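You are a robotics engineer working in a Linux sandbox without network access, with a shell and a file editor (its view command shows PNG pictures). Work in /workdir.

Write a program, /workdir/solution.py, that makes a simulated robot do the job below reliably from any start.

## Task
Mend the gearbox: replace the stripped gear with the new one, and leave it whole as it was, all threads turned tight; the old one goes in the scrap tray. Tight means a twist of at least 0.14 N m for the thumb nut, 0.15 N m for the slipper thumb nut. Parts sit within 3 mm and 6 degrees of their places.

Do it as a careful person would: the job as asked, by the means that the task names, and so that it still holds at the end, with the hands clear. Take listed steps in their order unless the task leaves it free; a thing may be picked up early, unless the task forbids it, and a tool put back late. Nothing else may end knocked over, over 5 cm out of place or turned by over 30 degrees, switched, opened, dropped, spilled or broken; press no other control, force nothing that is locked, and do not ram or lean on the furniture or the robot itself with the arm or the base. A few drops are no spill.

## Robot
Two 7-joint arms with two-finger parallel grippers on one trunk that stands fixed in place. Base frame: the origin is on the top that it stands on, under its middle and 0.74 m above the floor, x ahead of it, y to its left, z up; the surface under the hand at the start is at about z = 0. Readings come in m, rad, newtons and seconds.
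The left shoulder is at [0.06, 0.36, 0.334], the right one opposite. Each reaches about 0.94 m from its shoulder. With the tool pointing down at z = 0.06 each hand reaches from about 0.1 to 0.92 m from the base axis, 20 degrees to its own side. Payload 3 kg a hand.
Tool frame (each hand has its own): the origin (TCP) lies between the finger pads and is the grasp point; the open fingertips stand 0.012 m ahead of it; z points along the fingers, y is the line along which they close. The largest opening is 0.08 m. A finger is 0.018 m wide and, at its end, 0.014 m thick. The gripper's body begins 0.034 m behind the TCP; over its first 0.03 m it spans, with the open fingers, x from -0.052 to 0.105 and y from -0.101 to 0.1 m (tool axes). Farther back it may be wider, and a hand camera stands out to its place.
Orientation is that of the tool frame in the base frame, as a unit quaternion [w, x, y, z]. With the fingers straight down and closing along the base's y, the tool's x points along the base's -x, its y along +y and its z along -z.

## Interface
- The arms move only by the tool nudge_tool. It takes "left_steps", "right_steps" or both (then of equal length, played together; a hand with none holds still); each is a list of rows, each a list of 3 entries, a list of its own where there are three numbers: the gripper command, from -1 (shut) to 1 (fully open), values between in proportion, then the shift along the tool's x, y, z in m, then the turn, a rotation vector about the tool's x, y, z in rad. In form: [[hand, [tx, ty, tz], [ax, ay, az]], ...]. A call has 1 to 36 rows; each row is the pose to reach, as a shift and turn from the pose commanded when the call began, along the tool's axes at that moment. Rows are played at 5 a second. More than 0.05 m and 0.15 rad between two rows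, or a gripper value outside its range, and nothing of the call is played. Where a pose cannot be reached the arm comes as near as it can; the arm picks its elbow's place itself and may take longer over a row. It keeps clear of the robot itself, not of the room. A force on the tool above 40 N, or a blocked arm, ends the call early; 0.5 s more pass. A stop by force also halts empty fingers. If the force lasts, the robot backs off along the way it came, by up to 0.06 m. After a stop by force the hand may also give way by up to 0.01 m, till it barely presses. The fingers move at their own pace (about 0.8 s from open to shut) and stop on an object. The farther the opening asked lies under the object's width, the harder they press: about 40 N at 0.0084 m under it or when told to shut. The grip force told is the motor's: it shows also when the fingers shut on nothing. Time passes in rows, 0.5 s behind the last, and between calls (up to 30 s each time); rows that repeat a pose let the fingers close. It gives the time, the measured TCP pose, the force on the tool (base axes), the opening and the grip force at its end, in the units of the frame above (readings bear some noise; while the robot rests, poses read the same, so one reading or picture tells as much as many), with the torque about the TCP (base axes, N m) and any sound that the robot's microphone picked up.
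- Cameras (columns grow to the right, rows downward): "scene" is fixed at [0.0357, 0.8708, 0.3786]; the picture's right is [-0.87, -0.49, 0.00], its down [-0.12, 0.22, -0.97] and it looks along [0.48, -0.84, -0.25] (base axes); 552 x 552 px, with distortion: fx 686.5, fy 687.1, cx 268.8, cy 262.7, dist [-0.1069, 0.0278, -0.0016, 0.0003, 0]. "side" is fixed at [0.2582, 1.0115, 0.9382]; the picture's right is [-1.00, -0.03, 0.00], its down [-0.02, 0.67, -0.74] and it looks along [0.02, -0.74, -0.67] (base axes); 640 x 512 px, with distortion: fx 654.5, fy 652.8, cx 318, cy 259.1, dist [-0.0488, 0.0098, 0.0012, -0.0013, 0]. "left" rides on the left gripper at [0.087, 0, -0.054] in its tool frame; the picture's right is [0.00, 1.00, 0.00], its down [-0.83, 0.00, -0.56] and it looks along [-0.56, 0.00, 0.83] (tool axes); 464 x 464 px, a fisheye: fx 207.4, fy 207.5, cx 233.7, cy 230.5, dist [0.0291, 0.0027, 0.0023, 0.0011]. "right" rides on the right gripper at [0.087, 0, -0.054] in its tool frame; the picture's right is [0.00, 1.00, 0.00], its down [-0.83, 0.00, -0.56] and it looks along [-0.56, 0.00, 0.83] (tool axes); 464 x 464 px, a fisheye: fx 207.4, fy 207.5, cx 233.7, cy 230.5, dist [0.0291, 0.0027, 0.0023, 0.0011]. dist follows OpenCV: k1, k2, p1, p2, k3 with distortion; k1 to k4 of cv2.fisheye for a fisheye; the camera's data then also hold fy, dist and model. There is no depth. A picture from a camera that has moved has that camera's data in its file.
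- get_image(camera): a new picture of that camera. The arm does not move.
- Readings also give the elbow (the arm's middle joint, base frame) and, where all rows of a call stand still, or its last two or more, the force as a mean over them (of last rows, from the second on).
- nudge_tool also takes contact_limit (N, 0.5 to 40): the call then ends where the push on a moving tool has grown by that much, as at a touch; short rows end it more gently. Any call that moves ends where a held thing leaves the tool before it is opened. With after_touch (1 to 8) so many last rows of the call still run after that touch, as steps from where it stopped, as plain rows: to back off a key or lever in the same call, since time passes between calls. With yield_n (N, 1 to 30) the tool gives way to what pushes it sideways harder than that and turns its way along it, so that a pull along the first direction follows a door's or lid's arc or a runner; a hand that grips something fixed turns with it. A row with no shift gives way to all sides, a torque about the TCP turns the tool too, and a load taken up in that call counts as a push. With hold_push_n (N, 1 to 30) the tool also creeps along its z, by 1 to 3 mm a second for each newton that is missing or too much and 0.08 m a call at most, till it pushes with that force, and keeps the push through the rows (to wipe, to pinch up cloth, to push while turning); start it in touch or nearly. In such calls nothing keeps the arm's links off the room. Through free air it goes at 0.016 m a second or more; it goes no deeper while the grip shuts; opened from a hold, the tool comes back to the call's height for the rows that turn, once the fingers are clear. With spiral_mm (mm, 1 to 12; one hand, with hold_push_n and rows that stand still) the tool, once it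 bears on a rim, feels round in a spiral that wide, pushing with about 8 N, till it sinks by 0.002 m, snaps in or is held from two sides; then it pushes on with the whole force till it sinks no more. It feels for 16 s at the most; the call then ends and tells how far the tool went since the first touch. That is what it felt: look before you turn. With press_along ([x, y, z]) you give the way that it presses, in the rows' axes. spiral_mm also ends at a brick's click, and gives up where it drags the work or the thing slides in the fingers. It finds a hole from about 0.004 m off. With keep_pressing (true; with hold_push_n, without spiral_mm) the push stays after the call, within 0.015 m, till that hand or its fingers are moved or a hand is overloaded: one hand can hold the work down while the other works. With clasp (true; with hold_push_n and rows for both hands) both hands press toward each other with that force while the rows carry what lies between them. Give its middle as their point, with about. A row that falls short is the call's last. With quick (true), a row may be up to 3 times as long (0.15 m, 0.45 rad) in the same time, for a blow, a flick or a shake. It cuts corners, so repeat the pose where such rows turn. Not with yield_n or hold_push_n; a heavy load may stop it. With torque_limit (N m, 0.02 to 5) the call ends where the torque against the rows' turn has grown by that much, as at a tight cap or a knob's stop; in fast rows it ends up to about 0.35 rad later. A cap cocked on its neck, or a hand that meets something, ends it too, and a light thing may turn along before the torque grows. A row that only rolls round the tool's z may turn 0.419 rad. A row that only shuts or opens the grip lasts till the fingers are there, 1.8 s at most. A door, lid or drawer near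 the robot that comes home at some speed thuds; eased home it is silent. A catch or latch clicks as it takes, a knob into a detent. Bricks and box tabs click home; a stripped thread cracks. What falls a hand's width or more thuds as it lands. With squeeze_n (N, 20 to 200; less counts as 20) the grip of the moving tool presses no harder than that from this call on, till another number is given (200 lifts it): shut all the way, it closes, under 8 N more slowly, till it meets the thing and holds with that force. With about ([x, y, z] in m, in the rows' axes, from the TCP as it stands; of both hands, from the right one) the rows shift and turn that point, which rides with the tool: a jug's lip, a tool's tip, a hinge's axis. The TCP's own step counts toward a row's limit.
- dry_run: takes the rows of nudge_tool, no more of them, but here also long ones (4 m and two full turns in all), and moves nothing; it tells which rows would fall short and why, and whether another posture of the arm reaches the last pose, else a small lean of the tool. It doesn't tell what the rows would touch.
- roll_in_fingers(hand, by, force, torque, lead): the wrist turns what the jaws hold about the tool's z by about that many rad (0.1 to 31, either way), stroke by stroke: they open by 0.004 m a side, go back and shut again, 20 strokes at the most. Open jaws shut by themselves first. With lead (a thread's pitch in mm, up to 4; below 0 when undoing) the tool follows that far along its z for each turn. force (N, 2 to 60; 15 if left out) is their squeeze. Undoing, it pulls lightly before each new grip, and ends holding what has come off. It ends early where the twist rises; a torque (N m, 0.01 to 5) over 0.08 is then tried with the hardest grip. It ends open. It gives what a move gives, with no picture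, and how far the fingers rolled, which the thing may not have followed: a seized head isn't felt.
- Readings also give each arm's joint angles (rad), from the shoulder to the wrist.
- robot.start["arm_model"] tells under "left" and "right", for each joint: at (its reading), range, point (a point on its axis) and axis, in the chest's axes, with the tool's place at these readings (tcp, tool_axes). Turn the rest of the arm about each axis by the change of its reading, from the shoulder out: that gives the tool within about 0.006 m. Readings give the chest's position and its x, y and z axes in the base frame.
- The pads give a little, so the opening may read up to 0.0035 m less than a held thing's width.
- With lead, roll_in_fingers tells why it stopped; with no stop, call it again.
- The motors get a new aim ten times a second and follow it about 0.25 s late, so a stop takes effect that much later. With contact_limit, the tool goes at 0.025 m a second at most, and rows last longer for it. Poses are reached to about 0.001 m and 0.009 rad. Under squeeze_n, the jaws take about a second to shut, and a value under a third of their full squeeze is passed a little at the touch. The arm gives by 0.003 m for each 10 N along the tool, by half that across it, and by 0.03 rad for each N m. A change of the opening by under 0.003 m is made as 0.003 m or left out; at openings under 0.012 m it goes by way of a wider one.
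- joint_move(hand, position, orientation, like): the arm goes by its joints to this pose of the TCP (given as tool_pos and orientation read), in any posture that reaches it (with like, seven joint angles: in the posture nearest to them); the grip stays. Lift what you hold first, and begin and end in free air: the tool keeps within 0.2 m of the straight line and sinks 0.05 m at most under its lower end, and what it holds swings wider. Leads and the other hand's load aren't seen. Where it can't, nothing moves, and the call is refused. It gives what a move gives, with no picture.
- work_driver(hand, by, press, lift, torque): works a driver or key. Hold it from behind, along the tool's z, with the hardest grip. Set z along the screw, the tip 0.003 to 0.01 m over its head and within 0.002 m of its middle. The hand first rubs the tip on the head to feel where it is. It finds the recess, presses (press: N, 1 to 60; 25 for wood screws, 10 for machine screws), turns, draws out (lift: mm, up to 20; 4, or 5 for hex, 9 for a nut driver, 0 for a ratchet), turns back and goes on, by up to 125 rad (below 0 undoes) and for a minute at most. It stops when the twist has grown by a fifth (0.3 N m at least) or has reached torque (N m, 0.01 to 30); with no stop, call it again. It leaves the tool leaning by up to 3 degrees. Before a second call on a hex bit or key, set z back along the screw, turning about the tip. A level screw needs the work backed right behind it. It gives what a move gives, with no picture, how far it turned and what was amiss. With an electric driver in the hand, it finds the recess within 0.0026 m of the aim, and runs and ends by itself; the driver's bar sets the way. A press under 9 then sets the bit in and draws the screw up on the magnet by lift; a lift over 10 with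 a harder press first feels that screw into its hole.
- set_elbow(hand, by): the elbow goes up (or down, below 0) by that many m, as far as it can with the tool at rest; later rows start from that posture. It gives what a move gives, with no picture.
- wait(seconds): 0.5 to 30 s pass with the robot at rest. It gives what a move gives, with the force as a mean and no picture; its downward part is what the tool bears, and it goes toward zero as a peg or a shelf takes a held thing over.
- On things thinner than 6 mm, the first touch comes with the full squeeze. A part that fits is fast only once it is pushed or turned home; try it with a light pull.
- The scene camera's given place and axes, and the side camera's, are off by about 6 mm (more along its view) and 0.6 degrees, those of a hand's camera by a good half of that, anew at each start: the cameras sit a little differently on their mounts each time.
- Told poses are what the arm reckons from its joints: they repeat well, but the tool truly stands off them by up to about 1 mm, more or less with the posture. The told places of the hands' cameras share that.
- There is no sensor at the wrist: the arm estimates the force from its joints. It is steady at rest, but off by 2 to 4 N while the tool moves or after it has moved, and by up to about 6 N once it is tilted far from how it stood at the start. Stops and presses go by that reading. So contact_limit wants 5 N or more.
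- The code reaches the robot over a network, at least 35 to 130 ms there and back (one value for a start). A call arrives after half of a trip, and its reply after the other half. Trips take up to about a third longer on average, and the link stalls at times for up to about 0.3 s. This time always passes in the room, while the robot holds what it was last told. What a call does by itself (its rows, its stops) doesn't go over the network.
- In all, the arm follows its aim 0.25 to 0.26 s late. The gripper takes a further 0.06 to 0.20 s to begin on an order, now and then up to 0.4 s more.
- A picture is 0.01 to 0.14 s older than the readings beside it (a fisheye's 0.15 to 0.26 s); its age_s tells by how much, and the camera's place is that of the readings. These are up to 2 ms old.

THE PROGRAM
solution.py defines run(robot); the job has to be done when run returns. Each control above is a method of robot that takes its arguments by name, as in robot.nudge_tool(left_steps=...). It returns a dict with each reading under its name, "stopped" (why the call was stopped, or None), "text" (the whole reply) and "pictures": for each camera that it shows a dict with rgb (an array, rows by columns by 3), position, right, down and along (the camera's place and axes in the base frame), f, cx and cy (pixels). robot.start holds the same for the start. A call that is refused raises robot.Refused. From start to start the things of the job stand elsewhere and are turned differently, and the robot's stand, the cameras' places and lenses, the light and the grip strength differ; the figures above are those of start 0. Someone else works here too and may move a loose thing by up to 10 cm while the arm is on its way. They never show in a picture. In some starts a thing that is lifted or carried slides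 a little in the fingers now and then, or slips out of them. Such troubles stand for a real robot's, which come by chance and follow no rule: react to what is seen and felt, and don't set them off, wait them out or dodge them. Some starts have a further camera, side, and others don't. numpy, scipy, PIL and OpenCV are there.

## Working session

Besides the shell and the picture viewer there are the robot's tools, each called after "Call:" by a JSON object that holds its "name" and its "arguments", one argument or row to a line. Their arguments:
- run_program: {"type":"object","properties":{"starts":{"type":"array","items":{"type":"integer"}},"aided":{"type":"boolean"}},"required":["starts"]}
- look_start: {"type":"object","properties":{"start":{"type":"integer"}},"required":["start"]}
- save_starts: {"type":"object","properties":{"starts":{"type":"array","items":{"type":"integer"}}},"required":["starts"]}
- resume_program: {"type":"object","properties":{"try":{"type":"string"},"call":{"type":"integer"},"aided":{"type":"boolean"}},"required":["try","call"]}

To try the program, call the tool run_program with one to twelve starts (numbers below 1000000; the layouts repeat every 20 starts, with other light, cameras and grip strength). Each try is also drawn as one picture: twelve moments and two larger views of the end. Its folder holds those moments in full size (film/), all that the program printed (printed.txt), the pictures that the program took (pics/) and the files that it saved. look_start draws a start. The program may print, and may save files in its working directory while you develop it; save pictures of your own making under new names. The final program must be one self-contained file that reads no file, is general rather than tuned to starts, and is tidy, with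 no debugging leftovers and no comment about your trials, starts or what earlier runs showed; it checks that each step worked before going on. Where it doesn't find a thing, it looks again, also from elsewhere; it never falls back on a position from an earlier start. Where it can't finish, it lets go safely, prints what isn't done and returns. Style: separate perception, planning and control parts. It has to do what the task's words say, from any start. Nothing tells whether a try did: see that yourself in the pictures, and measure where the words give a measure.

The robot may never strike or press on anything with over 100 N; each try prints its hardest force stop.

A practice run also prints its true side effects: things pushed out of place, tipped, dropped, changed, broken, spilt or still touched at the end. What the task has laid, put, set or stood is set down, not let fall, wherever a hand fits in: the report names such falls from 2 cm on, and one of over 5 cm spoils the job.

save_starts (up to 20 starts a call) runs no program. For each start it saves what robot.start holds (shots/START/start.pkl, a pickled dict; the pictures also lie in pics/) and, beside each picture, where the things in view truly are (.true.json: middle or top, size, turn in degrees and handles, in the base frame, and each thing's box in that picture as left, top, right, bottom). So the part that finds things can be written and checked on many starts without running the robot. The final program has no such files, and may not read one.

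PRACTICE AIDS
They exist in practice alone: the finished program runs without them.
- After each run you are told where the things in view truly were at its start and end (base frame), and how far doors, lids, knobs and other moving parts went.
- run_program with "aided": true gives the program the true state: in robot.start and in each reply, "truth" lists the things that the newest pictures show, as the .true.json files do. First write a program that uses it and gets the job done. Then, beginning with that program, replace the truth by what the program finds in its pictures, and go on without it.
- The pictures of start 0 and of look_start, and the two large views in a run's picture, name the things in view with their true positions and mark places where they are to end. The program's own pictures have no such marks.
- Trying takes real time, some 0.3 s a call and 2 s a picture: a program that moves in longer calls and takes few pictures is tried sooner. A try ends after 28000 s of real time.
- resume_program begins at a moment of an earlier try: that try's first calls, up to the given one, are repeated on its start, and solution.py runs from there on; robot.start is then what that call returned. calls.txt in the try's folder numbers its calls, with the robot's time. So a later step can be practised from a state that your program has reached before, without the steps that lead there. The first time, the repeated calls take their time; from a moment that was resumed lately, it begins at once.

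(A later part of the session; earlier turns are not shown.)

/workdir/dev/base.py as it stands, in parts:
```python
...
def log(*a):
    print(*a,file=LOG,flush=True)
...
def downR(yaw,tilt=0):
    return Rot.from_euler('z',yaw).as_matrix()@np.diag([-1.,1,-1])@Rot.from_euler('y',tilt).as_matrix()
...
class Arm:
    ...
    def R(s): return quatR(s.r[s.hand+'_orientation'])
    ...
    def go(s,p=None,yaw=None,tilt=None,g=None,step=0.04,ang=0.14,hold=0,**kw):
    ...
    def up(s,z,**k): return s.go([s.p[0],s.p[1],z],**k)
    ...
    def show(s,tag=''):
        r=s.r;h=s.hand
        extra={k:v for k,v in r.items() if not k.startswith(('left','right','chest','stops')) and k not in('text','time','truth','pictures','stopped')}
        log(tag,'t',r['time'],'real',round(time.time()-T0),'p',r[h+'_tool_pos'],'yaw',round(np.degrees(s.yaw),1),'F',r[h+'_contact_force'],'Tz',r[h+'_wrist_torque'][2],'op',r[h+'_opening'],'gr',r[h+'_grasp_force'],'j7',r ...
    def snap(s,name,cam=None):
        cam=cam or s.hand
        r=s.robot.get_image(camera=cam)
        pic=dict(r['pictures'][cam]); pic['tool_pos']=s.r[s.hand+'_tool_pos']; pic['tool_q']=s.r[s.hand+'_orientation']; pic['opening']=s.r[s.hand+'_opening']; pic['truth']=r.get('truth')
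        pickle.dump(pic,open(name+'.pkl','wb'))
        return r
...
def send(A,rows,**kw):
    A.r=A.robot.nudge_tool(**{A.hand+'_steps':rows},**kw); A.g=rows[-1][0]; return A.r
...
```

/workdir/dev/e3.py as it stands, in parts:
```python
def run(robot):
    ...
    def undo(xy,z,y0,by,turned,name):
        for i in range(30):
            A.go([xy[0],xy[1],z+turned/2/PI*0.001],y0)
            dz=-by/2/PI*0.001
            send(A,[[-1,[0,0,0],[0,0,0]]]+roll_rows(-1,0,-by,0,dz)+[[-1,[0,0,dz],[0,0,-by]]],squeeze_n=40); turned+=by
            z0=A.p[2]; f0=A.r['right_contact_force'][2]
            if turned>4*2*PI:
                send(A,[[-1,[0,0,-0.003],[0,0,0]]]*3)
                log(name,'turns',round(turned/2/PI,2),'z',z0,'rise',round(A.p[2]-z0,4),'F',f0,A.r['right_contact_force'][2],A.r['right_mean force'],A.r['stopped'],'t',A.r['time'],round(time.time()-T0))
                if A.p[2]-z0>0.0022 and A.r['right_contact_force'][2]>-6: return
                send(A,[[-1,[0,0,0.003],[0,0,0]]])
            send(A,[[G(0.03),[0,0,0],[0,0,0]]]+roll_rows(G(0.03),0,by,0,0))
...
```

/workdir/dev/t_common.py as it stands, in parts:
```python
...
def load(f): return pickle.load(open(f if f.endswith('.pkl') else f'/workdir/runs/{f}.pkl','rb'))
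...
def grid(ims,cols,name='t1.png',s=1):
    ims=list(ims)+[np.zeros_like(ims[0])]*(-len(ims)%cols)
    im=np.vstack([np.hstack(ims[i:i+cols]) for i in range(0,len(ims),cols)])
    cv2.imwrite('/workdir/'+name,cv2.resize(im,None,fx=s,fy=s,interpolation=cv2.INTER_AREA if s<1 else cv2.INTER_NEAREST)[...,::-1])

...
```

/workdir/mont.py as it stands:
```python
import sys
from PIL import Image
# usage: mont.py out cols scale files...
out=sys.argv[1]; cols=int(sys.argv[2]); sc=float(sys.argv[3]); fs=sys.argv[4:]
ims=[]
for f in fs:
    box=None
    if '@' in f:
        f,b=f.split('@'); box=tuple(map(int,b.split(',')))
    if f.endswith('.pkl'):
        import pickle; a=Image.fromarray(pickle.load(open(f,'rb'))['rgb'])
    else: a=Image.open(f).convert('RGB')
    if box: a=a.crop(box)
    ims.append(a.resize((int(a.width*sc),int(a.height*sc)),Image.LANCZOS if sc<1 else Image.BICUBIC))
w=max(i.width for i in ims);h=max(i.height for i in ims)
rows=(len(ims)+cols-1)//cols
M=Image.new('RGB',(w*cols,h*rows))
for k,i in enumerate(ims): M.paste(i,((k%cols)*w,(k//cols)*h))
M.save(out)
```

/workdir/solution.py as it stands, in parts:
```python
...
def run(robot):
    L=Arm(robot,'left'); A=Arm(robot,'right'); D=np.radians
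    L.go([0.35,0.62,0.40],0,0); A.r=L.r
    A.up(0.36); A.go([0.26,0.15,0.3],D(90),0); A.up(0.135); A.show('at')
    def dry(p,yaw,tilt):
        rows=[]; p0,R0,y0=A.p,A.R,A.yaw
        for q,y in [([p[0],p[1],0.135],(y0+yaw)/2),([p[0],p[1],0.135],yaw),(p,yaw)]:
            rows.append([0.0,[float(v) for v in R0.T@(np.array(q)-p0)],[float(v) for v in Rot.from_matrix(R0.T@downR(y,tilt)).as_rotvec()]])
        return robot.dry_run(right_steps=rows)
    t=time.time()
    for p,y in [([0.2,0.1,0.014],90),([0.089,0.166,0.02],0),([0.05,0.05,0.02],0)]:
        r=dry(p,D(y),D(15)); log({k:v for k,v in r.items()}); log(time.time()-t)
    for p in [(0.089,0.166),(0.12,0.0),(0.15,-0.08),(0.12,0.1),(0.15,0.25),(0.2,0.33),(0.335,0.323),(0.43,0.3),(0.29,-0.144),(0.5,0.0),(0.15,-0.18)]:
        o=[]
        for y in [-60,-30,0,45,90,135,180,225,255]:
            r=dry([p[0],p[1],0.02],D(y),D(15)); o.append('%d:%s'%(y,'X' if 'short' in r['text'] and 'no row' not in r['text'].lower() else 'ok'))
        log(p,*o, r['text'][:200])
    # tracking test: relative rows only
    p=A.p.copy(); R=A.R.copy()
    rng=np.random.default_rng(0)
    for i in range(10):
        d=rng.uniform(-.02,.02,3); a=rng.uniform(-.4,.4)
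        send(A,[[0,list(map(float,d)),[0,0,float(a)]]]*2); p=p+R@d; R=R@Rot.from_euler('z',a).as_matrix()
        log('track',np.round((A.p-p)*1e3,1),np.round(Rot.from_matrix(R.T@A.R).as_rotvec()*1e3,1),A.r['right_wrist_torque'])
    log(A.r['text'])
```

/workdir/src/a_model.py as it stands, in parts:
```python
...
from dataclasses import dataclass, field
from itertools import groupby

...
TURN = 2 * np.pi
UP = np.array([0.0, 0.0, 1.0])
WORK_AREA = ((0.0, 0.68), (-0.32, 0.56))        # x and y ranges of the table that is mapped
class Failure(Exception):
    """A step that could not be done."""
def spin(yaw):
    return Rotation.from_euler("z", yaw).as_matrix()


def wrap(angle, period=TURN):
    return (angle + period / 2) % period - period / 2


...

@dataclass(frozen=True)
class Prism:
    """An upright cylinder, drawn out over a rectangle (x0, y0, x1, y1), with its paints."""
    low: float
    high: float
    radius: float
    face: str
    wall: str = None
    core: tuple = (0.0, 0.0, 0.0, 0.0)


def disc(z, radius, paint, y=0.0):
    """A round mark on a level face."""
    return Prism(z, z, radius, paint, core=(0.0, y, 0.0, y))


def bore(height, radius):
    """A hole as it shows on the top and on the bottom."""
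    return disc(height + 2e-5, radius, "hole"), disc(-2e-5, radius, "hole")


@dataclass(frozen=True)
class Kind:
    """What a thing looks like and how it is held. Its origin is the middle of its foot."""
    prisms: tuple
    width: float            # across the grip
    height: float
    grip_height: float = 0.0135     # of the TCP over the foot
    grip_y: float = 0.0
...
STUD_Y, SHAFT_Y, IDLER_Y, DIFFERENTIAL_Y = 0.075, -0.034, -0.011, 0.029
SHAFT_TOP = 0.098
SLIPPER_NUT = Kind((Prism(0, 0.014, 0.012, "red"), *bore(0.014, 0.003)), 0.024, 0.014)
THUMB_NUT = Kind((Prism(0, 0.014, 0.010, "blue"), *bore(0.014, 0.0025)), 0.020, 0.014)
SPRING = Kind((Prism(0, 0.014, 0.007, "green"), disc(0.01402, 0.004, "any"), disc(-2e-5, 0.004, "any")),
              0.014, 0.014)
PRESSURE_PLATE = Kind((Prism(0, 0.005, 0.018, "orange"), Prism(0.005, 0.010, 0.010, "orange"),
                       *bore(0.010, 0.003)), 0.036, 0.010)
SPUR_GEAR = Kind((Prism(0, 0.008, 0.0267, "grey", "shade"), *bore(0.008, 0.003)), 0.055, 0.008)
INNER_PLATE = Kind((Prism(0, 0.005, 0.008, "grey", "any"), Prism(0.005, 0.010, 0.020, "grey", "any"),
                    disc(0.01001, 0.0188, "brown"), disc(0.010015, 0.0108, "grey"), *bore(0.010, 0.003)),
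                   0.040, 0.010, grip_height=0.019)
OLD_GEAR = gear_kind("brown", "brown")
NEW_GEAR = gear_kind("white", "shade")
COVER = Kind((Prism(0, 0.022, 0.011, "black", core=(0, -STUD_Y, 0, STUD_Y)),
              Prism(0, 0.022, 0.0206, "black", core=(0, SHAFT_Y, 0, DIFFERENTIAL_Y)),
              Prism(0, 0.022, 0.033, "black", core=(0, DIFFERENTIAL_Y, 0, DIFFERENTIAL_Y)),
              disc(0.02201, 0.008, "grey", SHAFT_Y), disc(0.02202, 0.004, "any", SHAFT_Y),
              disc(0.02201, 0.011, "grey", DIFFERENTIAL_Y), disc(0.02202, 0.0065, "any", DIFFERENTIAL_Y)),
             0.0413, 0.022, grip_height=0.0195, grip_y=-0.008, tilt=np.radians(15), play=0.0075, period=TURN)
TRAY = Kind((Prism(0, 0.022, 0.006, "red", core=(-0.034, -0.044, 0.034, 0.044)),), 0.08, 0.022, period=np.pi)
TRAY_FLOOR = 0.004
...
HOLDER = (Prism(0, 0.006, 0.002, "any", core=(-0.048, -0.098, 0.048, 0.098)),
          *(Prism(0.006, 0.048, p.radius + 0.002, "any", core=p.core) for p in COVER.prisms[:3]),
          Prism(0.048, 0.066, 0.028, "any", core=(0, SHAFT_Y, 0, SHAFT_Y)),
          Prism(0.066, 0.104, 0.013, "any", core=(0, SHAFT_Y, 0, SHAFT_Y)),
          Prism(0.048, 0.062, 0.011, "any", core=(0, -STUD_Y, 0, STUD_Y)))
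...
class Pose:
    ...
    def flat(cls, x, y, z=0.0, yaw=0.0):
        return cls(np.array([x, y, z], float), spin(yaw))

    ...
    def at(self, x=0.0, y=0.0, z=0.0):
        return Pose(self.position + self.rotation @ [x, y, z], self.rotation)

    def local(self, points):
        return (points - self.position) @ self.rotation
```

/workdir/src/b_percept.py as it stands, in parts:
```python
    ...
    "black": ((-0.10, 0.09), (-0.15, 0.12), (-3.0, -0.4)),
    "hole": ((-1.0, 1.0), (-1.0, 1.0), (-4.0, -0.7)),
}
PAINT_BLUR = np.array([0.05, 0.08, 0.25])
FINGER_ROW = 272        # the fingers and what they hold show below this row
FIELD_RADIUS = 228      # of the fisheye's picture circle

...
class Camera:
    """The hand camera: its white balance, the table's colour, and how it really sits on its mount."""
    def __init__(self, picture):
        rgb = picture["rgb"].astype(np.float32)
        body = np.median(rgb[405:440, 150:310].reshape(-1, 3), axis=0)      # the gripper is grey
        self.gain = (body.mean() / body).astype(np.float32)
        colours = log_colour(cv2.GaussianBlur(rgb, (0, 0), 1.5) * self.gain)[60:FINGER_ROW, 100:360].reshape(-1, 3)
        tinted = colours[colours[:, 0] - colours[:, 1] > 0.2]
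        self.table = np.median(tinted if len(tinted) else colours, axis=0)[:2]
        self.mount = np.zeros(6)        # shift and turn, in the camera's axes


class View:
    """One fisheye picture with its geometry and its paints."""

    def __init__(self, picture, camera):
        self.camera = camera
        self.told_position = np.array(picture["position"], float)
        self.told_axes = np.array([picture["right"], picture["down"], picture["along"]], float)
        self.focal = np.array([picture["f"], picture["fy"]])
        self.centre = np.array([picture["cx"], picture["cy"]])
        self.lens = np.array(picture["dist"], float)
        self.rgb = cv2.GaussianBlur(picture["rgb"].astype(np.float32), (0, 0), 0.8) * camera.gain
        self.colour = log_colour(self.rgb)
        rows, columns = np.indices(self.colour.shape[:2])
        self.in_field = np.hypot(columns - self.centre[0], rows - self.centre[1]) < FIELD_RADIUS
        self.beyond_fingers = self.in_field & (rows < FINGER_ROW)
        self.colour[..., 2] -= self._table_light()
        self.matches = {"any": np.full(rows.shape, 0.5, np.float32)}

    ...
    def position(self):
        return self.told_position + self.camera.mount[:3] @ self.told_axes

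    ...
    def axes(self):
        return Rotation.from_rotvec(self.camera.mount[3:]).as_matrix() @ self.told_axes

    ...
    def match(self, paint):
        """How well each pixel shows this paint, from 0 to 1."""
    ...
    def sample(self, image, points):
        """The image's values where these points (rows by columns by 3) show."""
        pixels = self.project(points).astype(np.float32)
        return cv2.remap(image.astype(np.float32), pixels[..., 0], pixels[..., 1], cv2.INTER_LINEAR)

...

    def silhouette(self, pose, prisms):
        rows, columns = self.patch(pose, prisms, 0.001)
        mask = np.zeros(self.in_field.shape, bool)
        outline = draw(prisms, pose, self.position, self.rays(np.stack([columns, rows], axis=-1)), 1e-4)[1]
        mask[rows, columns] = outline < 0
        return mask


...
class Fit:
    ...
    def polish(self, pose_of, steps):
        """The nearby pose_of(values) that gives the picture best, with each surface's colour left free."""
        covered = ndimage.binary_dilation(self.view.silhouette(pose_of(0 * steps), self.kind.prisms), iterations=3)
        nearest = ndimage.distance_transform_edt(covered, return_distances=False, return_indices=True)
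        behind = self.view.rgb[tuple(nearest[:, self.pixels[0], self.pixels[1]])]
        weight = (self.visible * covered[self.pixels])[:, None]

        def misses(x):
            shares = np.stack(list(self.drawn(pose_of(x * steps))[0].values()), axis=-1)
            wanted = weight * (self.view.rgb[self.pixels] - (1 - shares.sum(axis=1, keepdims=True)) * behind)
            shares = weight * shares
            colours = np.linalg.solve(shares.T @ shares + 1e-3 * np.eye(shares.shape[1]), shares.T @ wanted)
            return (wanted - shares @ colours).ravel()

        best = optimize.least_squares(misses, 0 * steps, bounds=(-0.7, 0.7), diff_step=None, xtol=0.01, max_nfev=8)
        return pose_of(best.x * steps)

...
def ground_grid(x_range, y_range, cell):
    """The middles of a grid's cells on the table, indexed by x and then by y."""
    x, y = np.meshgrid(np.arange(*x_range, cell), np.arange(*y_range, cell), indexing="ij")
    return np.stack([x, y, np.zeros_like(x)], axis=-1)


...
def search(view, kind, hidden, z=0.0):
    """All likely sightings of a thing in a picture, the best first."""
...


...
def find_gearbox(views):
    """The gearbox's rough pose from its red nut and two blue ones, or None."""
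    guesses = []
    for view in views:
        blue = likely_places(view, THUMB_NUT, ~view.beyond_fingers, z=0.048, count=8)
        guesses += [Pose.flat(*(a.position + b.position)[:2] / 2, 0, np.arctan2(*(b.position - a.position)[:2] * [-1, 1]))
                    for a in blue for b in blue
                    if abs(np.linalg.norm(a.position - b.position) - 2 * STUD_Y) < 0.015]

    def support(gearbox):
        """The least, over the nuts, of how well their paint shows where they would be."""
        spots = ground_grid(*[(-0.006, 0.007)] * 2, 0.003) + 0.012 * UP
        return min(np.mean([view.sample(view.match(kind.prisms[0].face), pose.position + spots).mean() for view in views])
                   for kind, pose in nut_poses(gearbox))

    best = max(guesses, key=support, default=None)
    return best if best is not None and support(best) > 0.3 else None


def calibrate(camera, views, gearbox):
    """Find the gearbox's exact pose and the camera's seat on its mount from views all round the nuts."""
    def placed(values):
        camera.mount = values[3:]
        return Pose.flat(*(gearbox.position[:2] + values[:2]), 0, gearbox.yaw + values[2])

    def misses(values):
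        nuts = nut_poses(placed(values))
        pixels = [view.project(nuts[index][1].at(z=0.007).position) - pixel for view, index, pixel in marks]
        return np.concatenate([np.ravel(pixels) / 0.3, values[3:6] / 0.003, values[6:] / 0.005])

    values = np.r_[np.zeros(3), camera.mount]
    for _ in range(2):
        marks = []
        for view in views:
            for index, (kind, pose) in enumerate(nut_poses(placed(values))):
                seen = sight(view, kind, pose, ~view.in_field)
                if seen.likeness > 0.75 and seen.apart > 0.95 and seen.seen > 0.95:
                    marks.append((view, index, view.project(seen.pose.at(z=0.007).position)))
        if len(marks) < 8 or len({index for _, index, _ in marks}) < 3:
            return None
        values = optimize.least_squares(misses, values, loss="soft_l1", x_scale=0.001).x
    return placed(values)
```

```bash
cd /workdir; cat > dev/e10.py <<'E'
import re
def run(robot):
    L=Arm(robot,'left'); A=Arm(robot,'right'); D=np.radians
    A.up(0.36); L.r=A.r
    def dry(p,yaw,tilt):
        rows=[]; p0,R0,y0=A.p,A.R,A.yaw
        for q,y in [(p0,(y0+yaw)/2),(p0,yaw),([p[0],p[1],0.135],yaw),(p,yaw)]:
            rows.append([0.0,[float(v) for v in R0.T@(np.array(q)-p0)],[float(v) for v in Rot.from_matrix(R0.T@downR(y,tilt)).as_rotvec()]])
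        t=robot.dry_run(right_steps=rows)['text']
        if 'every row' in t: return 'ok'
        m=re.search(r'row ([\d, ]+)\(row \d: ([^;]*); short by ([\d.]+) m and ([\d.]+)',t)
        why=m.group(2); why='arm' if 'other arm' in why else 'body' if 'body' in why else why[:7]
        return m.group(1).replace(', ','').strip()+why+m.group(3)[2:]
    for park,yaw in [([0.22,0.68,0.45],60)]:
        L.go([L.p[0],L.p[1],0.45],0,0); L.go(park,D(yaw),0); L.show('parked'); log(L.r['left_elbow'],L.r['left_joint angles']); A.r=L.r
        A.go([0.26,0.15,0.3],D(90),0); A.up(0.135); A.show('at'); L.r=A.r
        for p in [(0.089,0.166),(0.12,0.166),(0.12,0.0),(0.15,-0.08),(0.15,0.22),(0.2,0.27),(0.22,0.33),(0.26,0.34),(0.31,0.34),(0.43,0.3),(0.29,-0.144)]:
            for tilt in ([15,0] if p[0]<.1 else [15] if p[1]!=.34 else [0]):
                log(p,tilt,*['%d:%s'%(y,dry([p[0],p[1],0.02 if p[1]!=.34 else .06],D(y),D(tilt))) for y in [-40,-10,30,60,90,120,150,180,215,250]])
    p=A.p.copy(); R=A.R.copy()
    rng=np.random.default_rng(0)
    for i in range(10):
        d=rng.uniform(-.02,.02,3); a=rng.uniform(-.14,.14)
        send(A,[[0,list(map(float,d)),[0,0,float(a)]]]*2); p=p+R@d; R=R@Rot.from_euler('z',a).as_matrix()
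        log('track',np.round((A.p-p)*1e3,1),np.round(Rot.from_matrix(R.T@A.R).as_rotvec()*1e3,1),A.r['right_wrist_torque'])
    for i in range(4):
        send(A,[[-0.5*(i%2),[0,0,0],[0,0,0]]]); log('still',np.round((A.p-p)*1e3,1),A.r['right_wrist_torque'],A.r['right_contact_force'])
    A.snap('scene','scene')
E
cat dev/base.py dev/e10.py > solution.py
```

```text
(no output)
```

Call:
{"name": "run_program", "arguments": {
  "starts": [8]
}}

```text
start 8: the program ran to its end; ended at 33 s after 140 calls; force stops 0; side effects: none; picture: runs/015_start8/film.png
truly, at the start (base frame, m): differential gear middle [0.26, 0.244, 0.034], turned -90.0 degrees; new gear middle [0.089, 0.166, 0.009], turned -137.0 degrees; gear cover middle [0.26, 0.215, 0.037], turned -90.0 degrees; slipper spur gear middle [0.26, 0.181, 0.062], turned -90.0 degrees; pressure plate middle [0.26, 0.181, 0.071], turned -90.0 degrees; slipper spring middle [0.26, 0.181, 0.083], turned -90.0 degrees; thumb nut middle [0.26, 0.29, 0.055], turned -90.0 degrees; thumb nut middle [0.26, 0.14, 0.055], turned -90.0 degrees; slipper thumb nut middle [0.26, 0.181, 0.097], turned -90.0 degrees; scrap tray top [0.239, -0.023, 0.004], turned 41.0 degrees; gearbox leaflet middle [0.502, 0.165, 0.133], turned -75.0 degrees; orange t-shirt middle [0.551, 0.64, 0.039], its own corners (two of the hem, then the upper outer ends) [[0.631, 0.636, 0.006], [0.556, 0.617, 0.005], [0.534, 0.739, 0.005], [0.612, 0.567, 0.007]], the middle of its top edge [0.461, 0.693, 0.005], 17% lying open; laundry tub middle [0.56, 0.65, 0.045], turned -90.0 degrees; red lead middle [0.375, -0.144, 0.003]
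truly, at the end (base frame, m): differential gear middle [0.26, 0.244, 0.034], turned -90.0 degrees; new gear middle [0.089, 0.166, 0.009], turned -137.0 degrees; gear cover middle [0.26, 0.215, 0.037], turned -90.0 degrees; slipper spur gear middle [0.26, 0.181, 0.062], turned -90.0 degrees; pressure plate middle [0.26, 0.181, 0.071], turned -90.0 degrees; slipper spring middle [0.26, 0.181, 0.083], turned -90.0 degrees; thumb nut middle [0.26, 0.29, 0.055], turned -90.0 degrees; thumb nut middle [0.26, 0.14, 0.055], turned -90.0 degrees; slipper thumb nut middle [0.26, 0.181, 0.097], turned -90.0 degrees; scrap tray top [0.239, -0.023, 0.004], turned 41.0 degrees; scrap tray middle [0.239, -0.023, 0.011], turned 41.0 degrees; gearbox leaflet middle [0.502, 0.165, 0.133], turned -75.0 degrees; black lead middle [0.285, -0.144, 0.003]; white lead middle [0.195, -0.144, 0.003]; red lead middle [0.375, -0.144, 0.003]; black plug middle [0.263, -0.22, 0.006], turned -179.0 degrees
```

```bash
cd /workdir; cut -c1-400 runs/015_start8/log.txt; python3 mont.py t1.png 2 1 runs/015_start8/scene.pkl shots/8/pics/000_side.png
```

```text
parked t 5.1 real 6 p [0.2218, 0.6796, 0.45] yaw 60.0 F [-0.1, 0.3, -1.5] Tz 0.13 op 0.08 gr 0.0 j7 0.059  
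[-0.0349, 0.2739, 0.6339] [-0.853, -0.653, -0.188, 2.368, -0.113, 1.417, 0.059]
at t 9.7 real 12 p [0.2594, 0.151, 0.1349] yaw 90.0 F [0.9, -0.3, 0.3] Tz 0.21 op 0.08 gr 0.0 j7 -0.215  
(0.089, 0.166) 15 -40:ok -10:ok 30:34arm02 60:34arm068 90:34arm103 120:34arm123 150:34arm103 180:4body101 215:ok 250:ok
(0.089, 0.166) 0 -40:ok -10:4body092 30:4body085 60:ok 90:ok 120:ok 150:ok 180:4body096 215:ok 250:4body062
(0.12, 0.166) 15 -40:ok -10:ok 30:4body095 60:34arm041 90:34arm073 120:34arm093 150:34arm074 180:4body095 215:ok 250:ok
(0.12, 0.0) 15 -40:ok -10:ok 30:ok 60:ok 90:4body047 120:4body035 150:ok 180:ok 215:ok 250:4body049
(0.15, -0.08) 15 -40:ok -10:ok 30:ok 60:ok 90:ok 120:ok 150:ok 180:ok 215:4body019 250:34body029
(0.15, 0.22) 15 -40:4body06 -10:ok 30:34arm03 60:34arm049 90:34arm074 120:34arm092 150:34arm09 180:34arm061 215:34arm011 250:4body085
(0.2, 0.27) 15 -40:4body06 -10:4body06 30:4body097 60:34arm011 90:34arm067 120:34arm091 150:34arm096 180:34arm076 215:34arm042 250:34arm011
(0.22, 0.33) 15 -40:34arm035 -10:4body06 30:34arm035 60:34arm057 90:34arm08 120:34arm13 150:34arm14 180:34arm123 215:34arm086 250:34arm042
(0.26, 0.34) 0 -40:34arm099 -10:34arm036 30:34arm024 60:34arm024 90:34arm024 120:34arm024 150:34arm024 180:34arm024 215:34arm024 250:34arm024
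(0.31, 0.34) 0 -40:34arm074 -10:ok 30:ok 60:ok 90:ok 120:ok 150:ok 180:ok 215:ok 250:ok
(0.43, 0.3) 15 -40:ok -10:ok 30:4the arm01 60:34the arm006 90:4the arm01 120:ok 150:ok 180:ok 215:ok 250:ok
(0.29, -0.144) 15 -40:ok -10:ok 30:ok 60:ok 90:ok 120:ok 150:ok 180:ok 215:ok 250:34body023
track [ 0.1 -0.6  0.3] [-1.3  1.1 -1.9] [0.16, 0.1, 0.13]
track [ 0.4 -0.3  0.2] [-1.4  1.3  4.6] [0.14, -0.16, 0.18]
track [ 0.9 -0.3  0.6] [-5.  -3.7  0.6] [-0.03, 0.0, 0.08]
track [0.1 0.4 0.2] [-7.5 -4.4 -2.6] [-0.11, -0.15, 0.1]
track [-0.2 -0.2 -0.4] [-3.  -5.2 -1. ] [0.05, -0.03, -0.07]
track [ 0.6 -0.2 -0.2] [-3.1 -5.1 -2.2] [0.16, -0.12, 0.03]
track [ 0.4 -0.1 -0.5] [-3.7 -4.7 -3.1] [-0.08, 0.13, 0.06]
track [ 0.4  0.2 -0.1] [-3.6 -4.8  3.9] [-0.09, 0.05, 0.06]
track [ 0.6 -0.7  0.1] [-1.8 -6.2  3. ] [0.08, 0.17, 0.03]
track [0.1 0.6 0.2] [-4.8 -3.9 -1.2] [0.01, 0.06, -0.08]
still [0.1 0.6 0.2] [0.01, 0.06, -0.07] [1.4, -0.6, 0.3]
still [0.1 0.6 0.1] [0.0, 0.04, -0.06] [1.4, -0.7, 0.3]
still [0.1 0.6 0.1] [0.02, 0.05, -0.07] [1.4, -0.6, 0.3]
still [0.1 0.6 0.1] [0.0, 0.05, -0.07] [1.4, -0.7, 0.4]
```

View /workdir/t1.png

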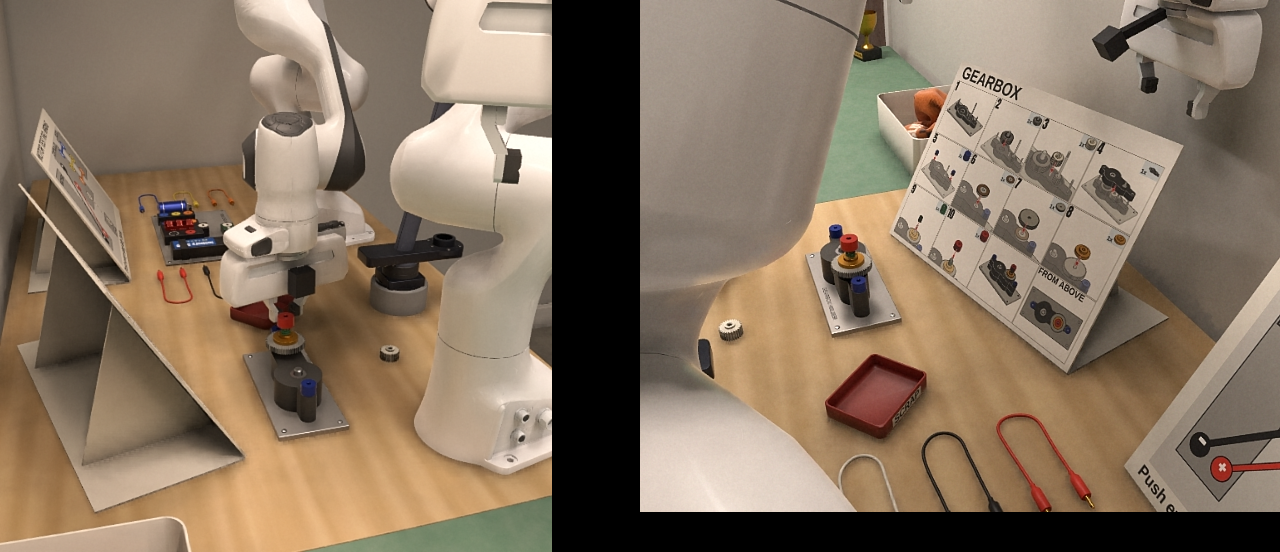

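```bash
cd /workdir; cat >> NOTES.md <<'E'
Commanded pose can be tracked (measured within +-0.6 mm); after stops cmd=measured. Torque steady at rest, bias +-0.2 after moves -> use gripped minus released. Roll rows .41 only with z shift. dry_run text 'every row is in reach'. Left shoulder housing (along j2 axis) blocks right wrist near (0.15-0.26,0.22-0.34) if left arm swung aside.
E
python3 - <<'E'
s=open('src/a_model.py').read()
s=s.replace('''

@dataclass
class Pose:''','''

def finger_prisms(opening):
    """The two fingers in the tool frame."""
    return [Prism(low, high, 0.003, "any", core=(-0.008, min(near, far), 0.008, max(near, far)))
            for side in (-1, 1) for low, high, inner, outer in ((-0.012, 0.014, 0.001, 0.018), (-0.036, -0.004, 0.008, 0.03))
            for near, far in [(side * (opening / 2 + inner), side * (opening / 2 + outer))]]


def hand_points(opening):
    """Points on the outside of the hand, its camera and the wrist, in the tool frame."""
    fingers = [(x, side * (opening / 2 + out), z) for x in (-0.009, 0.009) for side in (-1, 1)
               for out, z in ((0.0, 0.012), (0.014, 0.012), (0.018, -0.008), (0.026, -0.024))]
    body = [(x, y, z) for x in (-0.023, 0.023) for y in np.linspace(-0.1, 0.1, 11) for z in (-0.034, -0.09)]
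    box = [(-0.052, y, z) for y in (-0.025, 0.0, 0.025) for z in (-0.045, -0.08)]
    camera = [(x, y, -0.04) for x in (0.07, 0.088, 0.105) for y in (-0.02, 0.0, 0.02)]
    wrist = [(0.06 * np.cos(a), 0.06 * np.sin(a), -0.16) for a in np.arange(8) * TURN / 8]
    return np.array(fingers + body + box + camera + wrist)


def pointing_down(yaw, tilt=0.0):
    """The tool's axes. At yaw 0 the fingers close along y; a tilt raises the camera's side."""
    return spin(yaw) @ np.diag([-1.0, 1.0, -1.0]) @ Rotation.from_euler("y", tilt).as_matrix()


@dataclass
class Pose:''')
s+='''@dataclass
class Part:
    """A part of the gearbox, its place there, and where it is now."""
    name: str
    kind: Kind
    station: float          # along the gearbox
    seat: float             # height of its foot when it is home
    entry: float            # height of its foot where it first meets its post
    pitch: float = 0.0      # of its thread, if it is a nut
    swing: tuple = ()       # yaws, from the gearbox's, between which the hand turns it
    home: bool = True
    place: Pose = None      # where it was last seen or put while it is off the gearbox


def gearbox_parts():
    """The parts over the idler, in the order in which they come off."""
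    wide, narrow = np.radians([0, 250]), np.radians([38, 142])
    return [Part("slipper thumb nut", SLIPPER_NUT, SHAFT_Y, 0.090, SHAFT_TOP, 0.001, wide),
            Part("slipper spring", SPRING, SHAFT_Y, 0.076, SHAFT_TOP),
            Part("pressure plate", PRESSURE_PLATE, SHAFT_Y, 0.066, SHAFT_TOP),
            Part("spur gear", SPUR_GEAR, SHAFT_Y, 0.058, SHAFT_TOP),
            Part("inner slipper plate", INNER_PLATE, SHAFT_Y, 0.048, SHAFT_TOP),
            Part("thumb nut by the differential", THUMB_NUT, STUD_Y, 0.048, 0.055, 0.0008, wide),
            Part("thumb nut by the slipper", THUMB_NUT, -STUD_Y, 0.048, 0.055, 0.0008, narrow),
            Part("gear cover", COVER, 0.0, 0.026, 0.084)]


'''
open('src/a_model.py','w').write(s)

s=open('src/b_percept.py').read()
s=s.replace('''FINGER_ROW = 272        # the fingers and what they hold show below this row
''','''BODY_ROW = 340          # the gripper's body shows below this row
''')
s=s.replace("[60:FINGER_ROW, 100:360]","[60:270, 100:360]")
s=s.replace('''    def __init__(self, picture, camera):
        self.camera = camera''','''    def __init__(self, picture, camera, tool, opening):
        self.camera, self.tool = camera, tool''')
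s=s.replace('''        self.beyond_fingers = self.in_field & (rows < FINGER_ROW)
''','''        self.blind = ~self.in_field | (rows > BODY_ROW) | self.silhouette(tool, finger_prisms(opening), grow=3)
''')
s=s.replace('''    def silhouette(self, pose, prisms):''','''    def silhouette(self, pose, prisms, grow=0):''')
s=s.replace('''        mask[rows, columns] = outline < 0
        return mask''','''        mask[rows, columns] = outline < 0
        return ndimage.binary_dilation(mask, iterations=grow) if grow else mask''')
s=s.replace("covered = ndimage.binary_dilation(self.view.silhouette(pose_of(0 * steps), self.kind.prisms), iterations=3)","covered = self.view.silhouette(pose_of(0 * steps), self.kind.prisms, grow=3)")
s=s.replace("~view.beyond_fingers","view.blind").replace("seen = sight(view, kind, pose, ~view.in_field)","seen = sight(view, kind, pose, view.blind)")
s=s.replace('''    "hole": (''','''    "mat": ((-0.45, -0.1), (-0.25, 0.05), (-0.7, 0.8)),
    "hole": (''').replace(" diff_step=None,","")
s+='''class Terrain:
    """How high things stand on the table: a fixed layer for the big things and a mask of loose, low ones."""
    CELL = 0.004
    LOW = 0.024
    LEVELS = np.array([0.0, 0.008, 0.025, 0.036, 0.05, 0.064, 0.08, 0.105, 0.13, 0.16, 0.2])

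    def __init__(self, views, gearbox):
        self.grid = ground_grid(*WORK_AREA, self.CELL)
        votes = weights = 0
        for view in views:
            steepness = view.position[2] / np.linalg.norm(self.grid - view.position, axis=-1)
            weight = view.sample(~(view.blind | view.silhouette(gearbox, HOLDER, grow=2)), self.grid) * steepness ** 8
            votes, weights = votes + weight * view.sample(view.match("table"), self.grid), weights + weight
        holder = self.plan(gearbox, HOLDER)
        self.loose = (votes <= 0.5 * weights) & (holder == 0)
        bulky = ndimage.binary_opening(self.loose & (self.plan(gearbox, HOLDER, 0.012) == 0), np.ones((7, 7)))
        hull = self._hull(views, gearbox) * ndimage.binary_dilation(bulky, iterations=2) * self.loose
        self.fixed = np.maximum(holder, np.where(hull > 0.04, hull, 0))

    def _hull(self, views, gearbox):
        """The greatest height over each cell through which no picture shows the table or something flat."""
        through = [((np.max([view.match(p) for p in ("table", "mat", "red")], axis=0) > 0.5)
                    | view.silhouette(gearbox, HOLDER[:1])) & ~view.blind for view in views]
        through = [ndimage.binary_opening(mask, iterations=2) for mask in through]
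        hull = np.zeros(self.grid.shape[:2])
        for level, above in zip(self.LEVELS[2:], [*self.LEVELS[3:], 0.3]):
            clear = np.any([view.sample(mask, self.grid + level * UP) > 0.5 for view, mask in zip(views, through)], axis=0)
            hull[~clear] = above - 0.001
        return hull

    def plan(self, pose, prisms, margin=0.0):
        """The heights of a thing over the cells."""
        points = pose.local(self.grid)[..., :2]
        heights = np.zeros(self.grid.shape[:2])
        for p in prisms:
            inside = np.linalg.norm(points - np.clip(points, p.core[:2], p.core[2:]), axis=-1) < p.radius + margin
            heights = np.maximum(heights, inside * p.high)
        return heights

    def cells(self, points):
        index = np.round((points[..., :2] - self.grid[0, 0, :2]) / self.CELL).astype(int)
        return tuple(np.clip(index[..., k], 0, self.grid.shape[k] - 1) for k in range(2))

    def mark(self, kind, pose, there):
        self.loose[self.plan(pose, kind.prisms, 0.001 if there else 0.007) > 0] = there

    def update(self, view, hidden):
        """Take in what a new picture shows of the loose things under the camera."""
        upward = (view.position - self.grid) / view.position[2]
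        usable = (np.linalg.norm(upward[..., :2], axis=-1) < 0.9) & (view.sample(hidden, self.grid) < 0.1)
        usable &= view.sample(view.in_field, self.grid) > 0.9
        table = view.sample(view.match("table"), self.grid) > 0.4
        heights = np.maximum(self.fixed, self.loose * self.LOW)
        behind = np.any([heights[self.cells(self.grid + z * upward)] > z for z in np.arange(0, 0.11, 0.006)], axis=0)
        self.loose = (self.loose | (usable & ~behind)) & ~(usable & table)

    def clearance(self, without=None, kept=None):
        """A function that gives the level distance from points to what stands higher than they do."""
        loose = self.loose if without is None else self.loose & (without == 0)
        heights = np.maximum(self.fixed, (loose if kept is None else loose | kept) * self.LOW)
        fields = np.array([ndimage.distance_transform_edt(heights <= level) - ndimage.distance_transform_edt(heights > level)
                           for level in self.LEVELS]) * self.CELL - self.CELL / 2

        def distance(points):
            level = np.clip(np.searchsorted(self.LEVELS, points[..., 2] - 0.003) - 1, 0, None)
            return fields[(level, *self.cells(points))]
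        return distance


'''
open('src/b_percept.py','w').write(s)
E
cat > src/c_plan.py <<'E'
# ======================================================================================
# Planning
# ======================================================================================

TRAVEL_HEIGHT = 0.135       # of the TCP; what it holds then clears the gearbox
YAW_RANGE = np.radians([-45, 262])      # that the right wrist can take over the table


@dataclass
class Aim:
    """A pose of the hand. The yaw is not wrapped, since the wrist cannot turn without end."""
    position: np.ndarray
    yaw: float
    tilt: float = 0.0

    @property
    def pose(self):
        return Pose(np.array(self.position, float), pointing_down(self.yaw, self.tilt))

    def at_height(self, z):
        return Aim(np.array([*self.position[:2], z]), self.yaw, self.tilt)

    def raised(self, by):
        return self.at_height(self.position[2] + by)

    def turned_to(self, yaw):
        return Aim(self.position, yaw, self.tilt)


def in_wrist_range(yaw):
    return YAW_RANGE.mean() + wrap(yaw - YAW_RANGE.mean())


def grip_aim(kind, pose, yaw=None):
    """Where the hand is when it holds a thing at this pose; a round thing can be held at any yaw."""
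    yaw = in_wrist_range(pose.yaw + np.pi / 2) if yaw is None else yaw
    return Aim(pose.at(y=kind.grip_y, z=kind.grip_height).position, yaw, kind.tilt)


def held_pose(kind, aim):
    """The pose of the thing that the hand holds at this aim."""
    return Pose(np.array(aim.position), spin(aim.yaw - np.pi / 2)).at(y=-kind.grip_y, z=-kind.grip_height)


def open_width(kind):
    return kind.width + 2 * kind.play


def hand_room(clearance, aim, opening):
    return clearance(aim.position + hand_points(opening) @ aim.pose.rotation.T).min()


def rank_aims(aims, clearance, opening, yaw_now):
    """The aims in the order of the room that they leave the hand, and then of the turn that they need."""
    return sorted(aims, key=lambda a: 0.002 * abs(a.yaw - yaw_now) - min(hand_room(clearance, a, opening), 0.02))


def grasps(terrain, kind, pose, yaw_now):
    """The ways to take hold of a thing on the table, the best first."""
    yaws = [None] if kind.period else np.radians(np.arange(-40, 256, 15))
    clearance = terrain.clearance(without=terrain.plan(pose, kind.prisms, 0.007))
    return rank_aims([grip_aim(kind, pose, yaw) for yaw in yaws], clearance, open_width(kind), yaw_now)


def tray_aims(terrain, kind, tray, yaw_now):
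    """The ways to set a thing down in the middle of the tray, with the fingers along its length."""
    yaws = [in_wrist_range(tray.yaw + half + off) for half in (0, np.pi) for off in np.radians([0, -20, 20])]
    aims = [grip_aim(kind, tray.at(z=TRAY_FLOOR), yaw) for yaw in yaws if YAW_RANGE[0] < yaw < YAW_RANGE[1]]
    return rank_aims(aims, terrain.clearance(without=terrain.plan(tray, TRAY.prisms, 0.015)), open_width(kind), yaw_now)


def resting_places(terrain, kind, gearbox, kept, yaw_now, count=40):
    """Aims that set a thing down on free table near the gearbox, the best first; kept cells are left free."""
    spots = ground_grid((0.11, 0.52), (-0.16, 0.42), 0.01).reshape(-1, 3)
    for_thing, for_hand = terrain.clearance(kept=kept), terrain.clearance()
    spots = spots[for_thing(spots) > kind.width / 2]
    circle = np.arange(12) * TURN / 12
    outline = np.array([(p.radius * np.cos(a), y + p.radius * np.sin(a), 0) for p in kind.prisms if p.high > p.low
                        for y in np.linspace(p.core[1], p.core[3], 7 if kind.period else 1) for a in circle])
    sweep = np.array([(0.11 * np.cos(a), 0.11 * np.sin(a), TRAVEL_HEIGHT + 0.034) for a in circle])
    overhead = for_hand(spots[:, None] + sweep).min(axis=1)
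    distance = np.linalg.norm(spots - gearbox.position, axis=1)
    choices = []
    for yaw in np.radians(np.arange(0, 241, 15 if kind.period else 30)):
        pose = Pose.flat(0, 0, 0, yaw - np.pi / 2)
        aim = grip_aim(kind, pose, yaw)
        gap = for_thing(spots[:, None] + outline @ pose.rotation.T).min(axis=1)
        room = for_hand(spots[:, None] + aim.position + hand_points(open_width(kind)) @ aim.pose.rotation.T).min(axis=1)
        least = np.minimum(np.minimum(gap, room), overhead + 0.01)
        merit = (np.minimum(gap, 0.026) + np.minimum(room, 0.022) + 4 * np.minimum(least, 0.012)
                 - 0.06 * distance - 0.002 * abs(yaw - yaw_now))
        choices += [(merit[i], Aim(spots[i] + aim.position, yaw, kind.tilt)) for i in np.nonzero(least > 0.003)[0]]
    chosen = []
    for _, aim in sorted(choices, key=lambda c: -c[0]):
        if all(np.linalg.norm(aim.position - a.position) + 0.03 * abs(aim.yaw - a.yaw) > 0.025 for a in chosen):
            chosen.append(aim)
        if len(chosen) == count:
            break
    return chosen


def survey_aims():
    """High views that cover the table between them."""
    return [Aim(np.array(position), *np.radians(angles)) for position, angles in (
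        ((0.40, 0.10, 0.34), (0, 25)), ((0.27, -0.06, 0.30), (90, 10)),
        ((0.42, 0.12, 0.33), (180, 10)), ((0.30, 0.20, 0.30), (255, 10)))]


def calibration_aims(gearbox):
    """Close views of the gearbox from its four sides."""
    return [Aim(gearbox.at(y=y, z=TRAVEL_HEIGHT).position, in_wrist_range(gearbox.yaw + np.radians(yaw)))
            for y, yaw in ((-0.04, 255), (0.02, 180), (0.03, 90), (-0.03, 0))]


E
cat > src/d_control.py <<'E'
# ======================================================================================
# Control
# ======================================================================================

SHUT = -1.0
STILL = [0.0, 0.0, 0.0]
MAX_ROWS = 36
SHOULDERS = {"left": (0.06, 0.36), "right": (0.06, -0.36)}


class Slipped(Failure):
    """The part is no longer in the fingers."""


class Blocked(Failure):
    """The hand met something or could not get there."""


def grip_command(opening):
    return float(np.clip(opening / 0.04 - 1, -1, 1))


class Arm:
    """Moves one arm. It keeps track of the commanded pose, from which the robot counts each call's rows."""

    def __init__(self, robot, side):
        self.robot, self.side = robot, side
        self.reading = robot.start
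        self.command = self.pose
        self.grip = grip_command(self.opening)
        self.held = None        # the kind of thing in the fingers

    def read(self, name):
        return np.array(self.reading[f"{self.side}_{name}"], float)

    @property
    def opening(self):
        return float(self.read("opening"))

    @property
    def pose(self):
        w, x, y, z = self.read("orientation")
        return Pose(self.read("tool_pos"), Rotation.from_quat([x, y, z, w]).as_matrix())

    @property
    def height(self):
        return self.read("tool_pos")[2]

    @property
    def aim(self):
        """The commanded pose, with the yaw unwrapped by the last joint's angle."""
        outward = self.command.position[:2] - SHOULDERS[self.side]
        roughly = np.arctan2(outward[1], outward[0]) + self.read("joint angles")[6] * (1 if self.side == "left" else -1)
        yaw = roughly + wrap(self.command.yaw - roughly)
        lean = pointing_down(yaw).T @ self.command.rotation
        return Aim(self.command.position, yaw, np.arctan2(lean[0, 2], lean[2, 2]))

    def picture(self):
        return self.robot.get_image(camera=self.side)["pictures"][self.side]

    def play(self, rows, loaded=False, **options):
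        """Play rows and say whether they ran to their end. A loaded tool stands off its commanded pose."""
        self.reading = self.robot.nudge_tool(**{f"{self.side}_steps": rows}, **options)
        self.grip, shift, turn = rows[-1]
        asked = Pose(self.command.at(*shift).position, self.command.rotation @ Rotation.from_rotvec(turn).as_matrix())
        if self.reading["stopped"] or "hold_push_n" in options:
            self.command = self.pose
        elif loaded:
            self.command = asked
        else:
            miss = Rotation.from_matrix(asked.rotation.T @ self.pose.rotation).as_rotvec()
            self.command = Pose((asked.position + self.pose.position) / 2,
                                asked.rotation @ Rotation.from_rotvec(miss / 2).as_matrix())
        return not self.reading["stopped"]

    def rows_through(self, aims):
        rows, last = [], np.zeros(3)
        for aim in aims:
            turn = Rotation.from_matrix(self.command.rotation.T @ aim.pose.rotation).as_rotvec()
            long_way = turn * (1 - TURN / max(np.linalg.norm(turn), 1e-9))
            last = min(turn, long_way, key=lambda t: np.linalg.norm(t - last))
            rows.append([self.grip, self.command.local(aim.pose.position).tolist(), last.tolist()])
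        return rows

    def line(self, goal, step, angle, start=None):
        start = start or self.aim
        count = int(max(1, np.ceil(np.linalg.norm(goal.position - start.position) / step),
                        np.ceil(np.hypot(goal.yaw - start.yaw, goal.tilt - start.tilt) / angle)))
        return [Aim(start.position + (goal.position - start.position) * share, start.yaw + (goal.yaw - start.yaw) * share,
                    start.tilt + (goal.tilt - start.tilt) * share) for share in np.arange(1, count + 1) / count]

    def glide(self, goal, step=0.035, angle=0.135, settle=0, **options):
        """Go straight to the goal and say whether the way was free."""
        while True:
            aims = self.line(goal, step, angle) + [goal] * settle
            free = self.play(self.rows_through(aims[:20]), **options)
            if self.held:
                self.check_hold()
            if not free or len(aims) <= 20:
                return free

    def move(self, goal, **options):
        if not self.glide(goal, **options) or np.linalg.norm(self.pose.position - goal.position) > 0.005:
            self.command = self.pose
            raise Blocked(f"the {self.side} hand did not get to {np.round(goal.position, 3)}")

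    def rise(self, height=TRAVEL_HEIGHT, **options):
        if self.height < height - 0.003:
            self.move(self.aim.at_height(height), **options)

    def travel(self, goal, **options):
        """Go up to the travelling height and across to over the goal."""
        self.rise()
        pace = {} if self.held else {"step": 0.06, "angle": 0.3, "quick": True}
        self.move(goal.at_height(max(goal.position[2], TRAVEL_HEIGHT)), **pace, **options)

    def can_reach(self, goal):
        aims = self.line(goal.at_height(max(goal.position[2], TRAVEL_HEIGHT)), 1.0, 1.5) + [goal]
        return "fall short" not in self.robot.dry_run(**{f"{self.side}_steps": self.rows_through(aims)})["text"]

    def open(self, width):
        self.held = None
        self.play([[grip_command(width), STILL, STILL]])

    def shut(self, squeeze=200):
        self.play([[SHUT, STILL, STILL]], loaded=True, squeeze_n=squeeze)

    def take(self, kind):
        self.shut()
        self.held = kind
        self.check_hold()

    def check_hold(self):
        if not -0.0045 < self.opening - self.held.width < 0.003:
            self.held = None
            raise Slipped("the fingers do not hold the part")

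    def feel_in(self, push, width):
        """Press straight down, feeling round in a spiral of this width in millimetres where the part catches."""
        self.play([[SHUT, STILL, STILL]] * 10, hold_push_n=push, spiral_mm=width,
                  press_along=(-UP @ self.command.rotation).tolist())
        self.check_hold()

    @staticmethod
    def roll_rows(grip, start, end, depth, pitch=0.0):
        """Rows that roll the tool from one angle to another, following a thread from this depth."""
        count = int(np.ceil(abs(end - start) / 0.41))
        return [[grip, [0.0, 0.0, float(depth + pitch * (a - start) / TURN)], [0.0, 0.0, float(a)]]
                for a in np.linspace(start, end, count + 1)[1:]]

    def roll(self, by, pitch=0.0, **options):
        """Roll the tool; a positive angle screws down."""
        return self.play(self.roll_rows(self.grip, 0.0, by, 0.0, pitch), **options)

    def undo_stroke(self, swing, pitch, opening):
        """Let go, roll back, grip again and undo by the swing, in one call."""
        loose = grip_command(opening)
        self.play([[loose, STILL, STILL], *self.roll_rows(loose, 0.0, swing, 0.0), [SHUT, STILL, [0.0, 0.0, float(swing)]],
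                   *self.roll_rows(SHUT, swing, 0.0, 0.0, pitch)], loaded=True)

    def comes_away(self, pull=0.0035):
        """Pull lightly and say whether the held part follows; if it does not, ease off again."""
        before = self.height
        self.play([[SHUT, [0.0, 0.0, -pull], STILL]] * 2, loaded=True)
        if self.height - before > 0.0016:
            return True
        self.play([[SHUT, [0.0, 0.0, pull], STILL]], loaded=True)
        return False

    def twist_on_release(self, width):
        """Let go and give the twist that the fingers held until then."""
        before = self.read("wrist_torque")[2]
        self.open(width)
        return before - self.read("wrist_torque")[2]


E
cat > src/e_job.py <<'E'
# ======================================================================================
# The job
# ======================================================================================

TRIES = 5
LOOK_HEIGHT = 0.10
TIGHT = 0.2         # N m; the task asks for 0.14 and 0.15
NUT_SQUEEZE = 30    # N; the fingers then slip on a tight nut long before its thread gives
LEFT_PARKING = Aim(np.array([0.48, 0.50, 0.58]), 0.0)


class Job:
    def __init__(self, robot):
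        self.arm, self.left = Arm(robot, "right"), Arm(robot, "left")
        self.stack = gearbox_parts()
        self.old = Part("stripped gear", OLD_GEAR, IDLER_Y, 0.0222, 0.041)
        self.new = Part("new gear", NEW_GEAR, IDLER_Y, 0.0222, 0.041, home=False)
        self.tray = Part("scrap tray", TRAY, 0.0, 0.0, 0.0, home=False)
        self.camera = self.gearbox = self.terrain = self.cover_spot = None

    def steps(self):
        yield "find the gearbox, the new gear and the scrap tray", self.survey
        for part in self.stack:
            yield f"take off the {part.name}", partial(self.transfer, part, self.set_aside)
        yield "put the stripped gear in the scrap tray", partial(self.transfer, self.old, self.scrap)
        for part in [self.new, *reversed(self.stack)]:
            yield f"fit the {part.name}", partial(self.transfer, part, self.fit)
        yield "check the result", self.inspect

    # ---- looking

    def look(self):
        """Take a picture, bring the map up to date, and give the view with the pixels that hide the table."""
        picture = self.arm.picture()
        self.camera = self.camera or Camera(picture)
        view = View(picture, self.camera, self.arm.pose, self.arm.opening)
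        if self.terrain:
            hidden = view.blind | view.silhouette(self.gearbox, HOLDER, grow=2)
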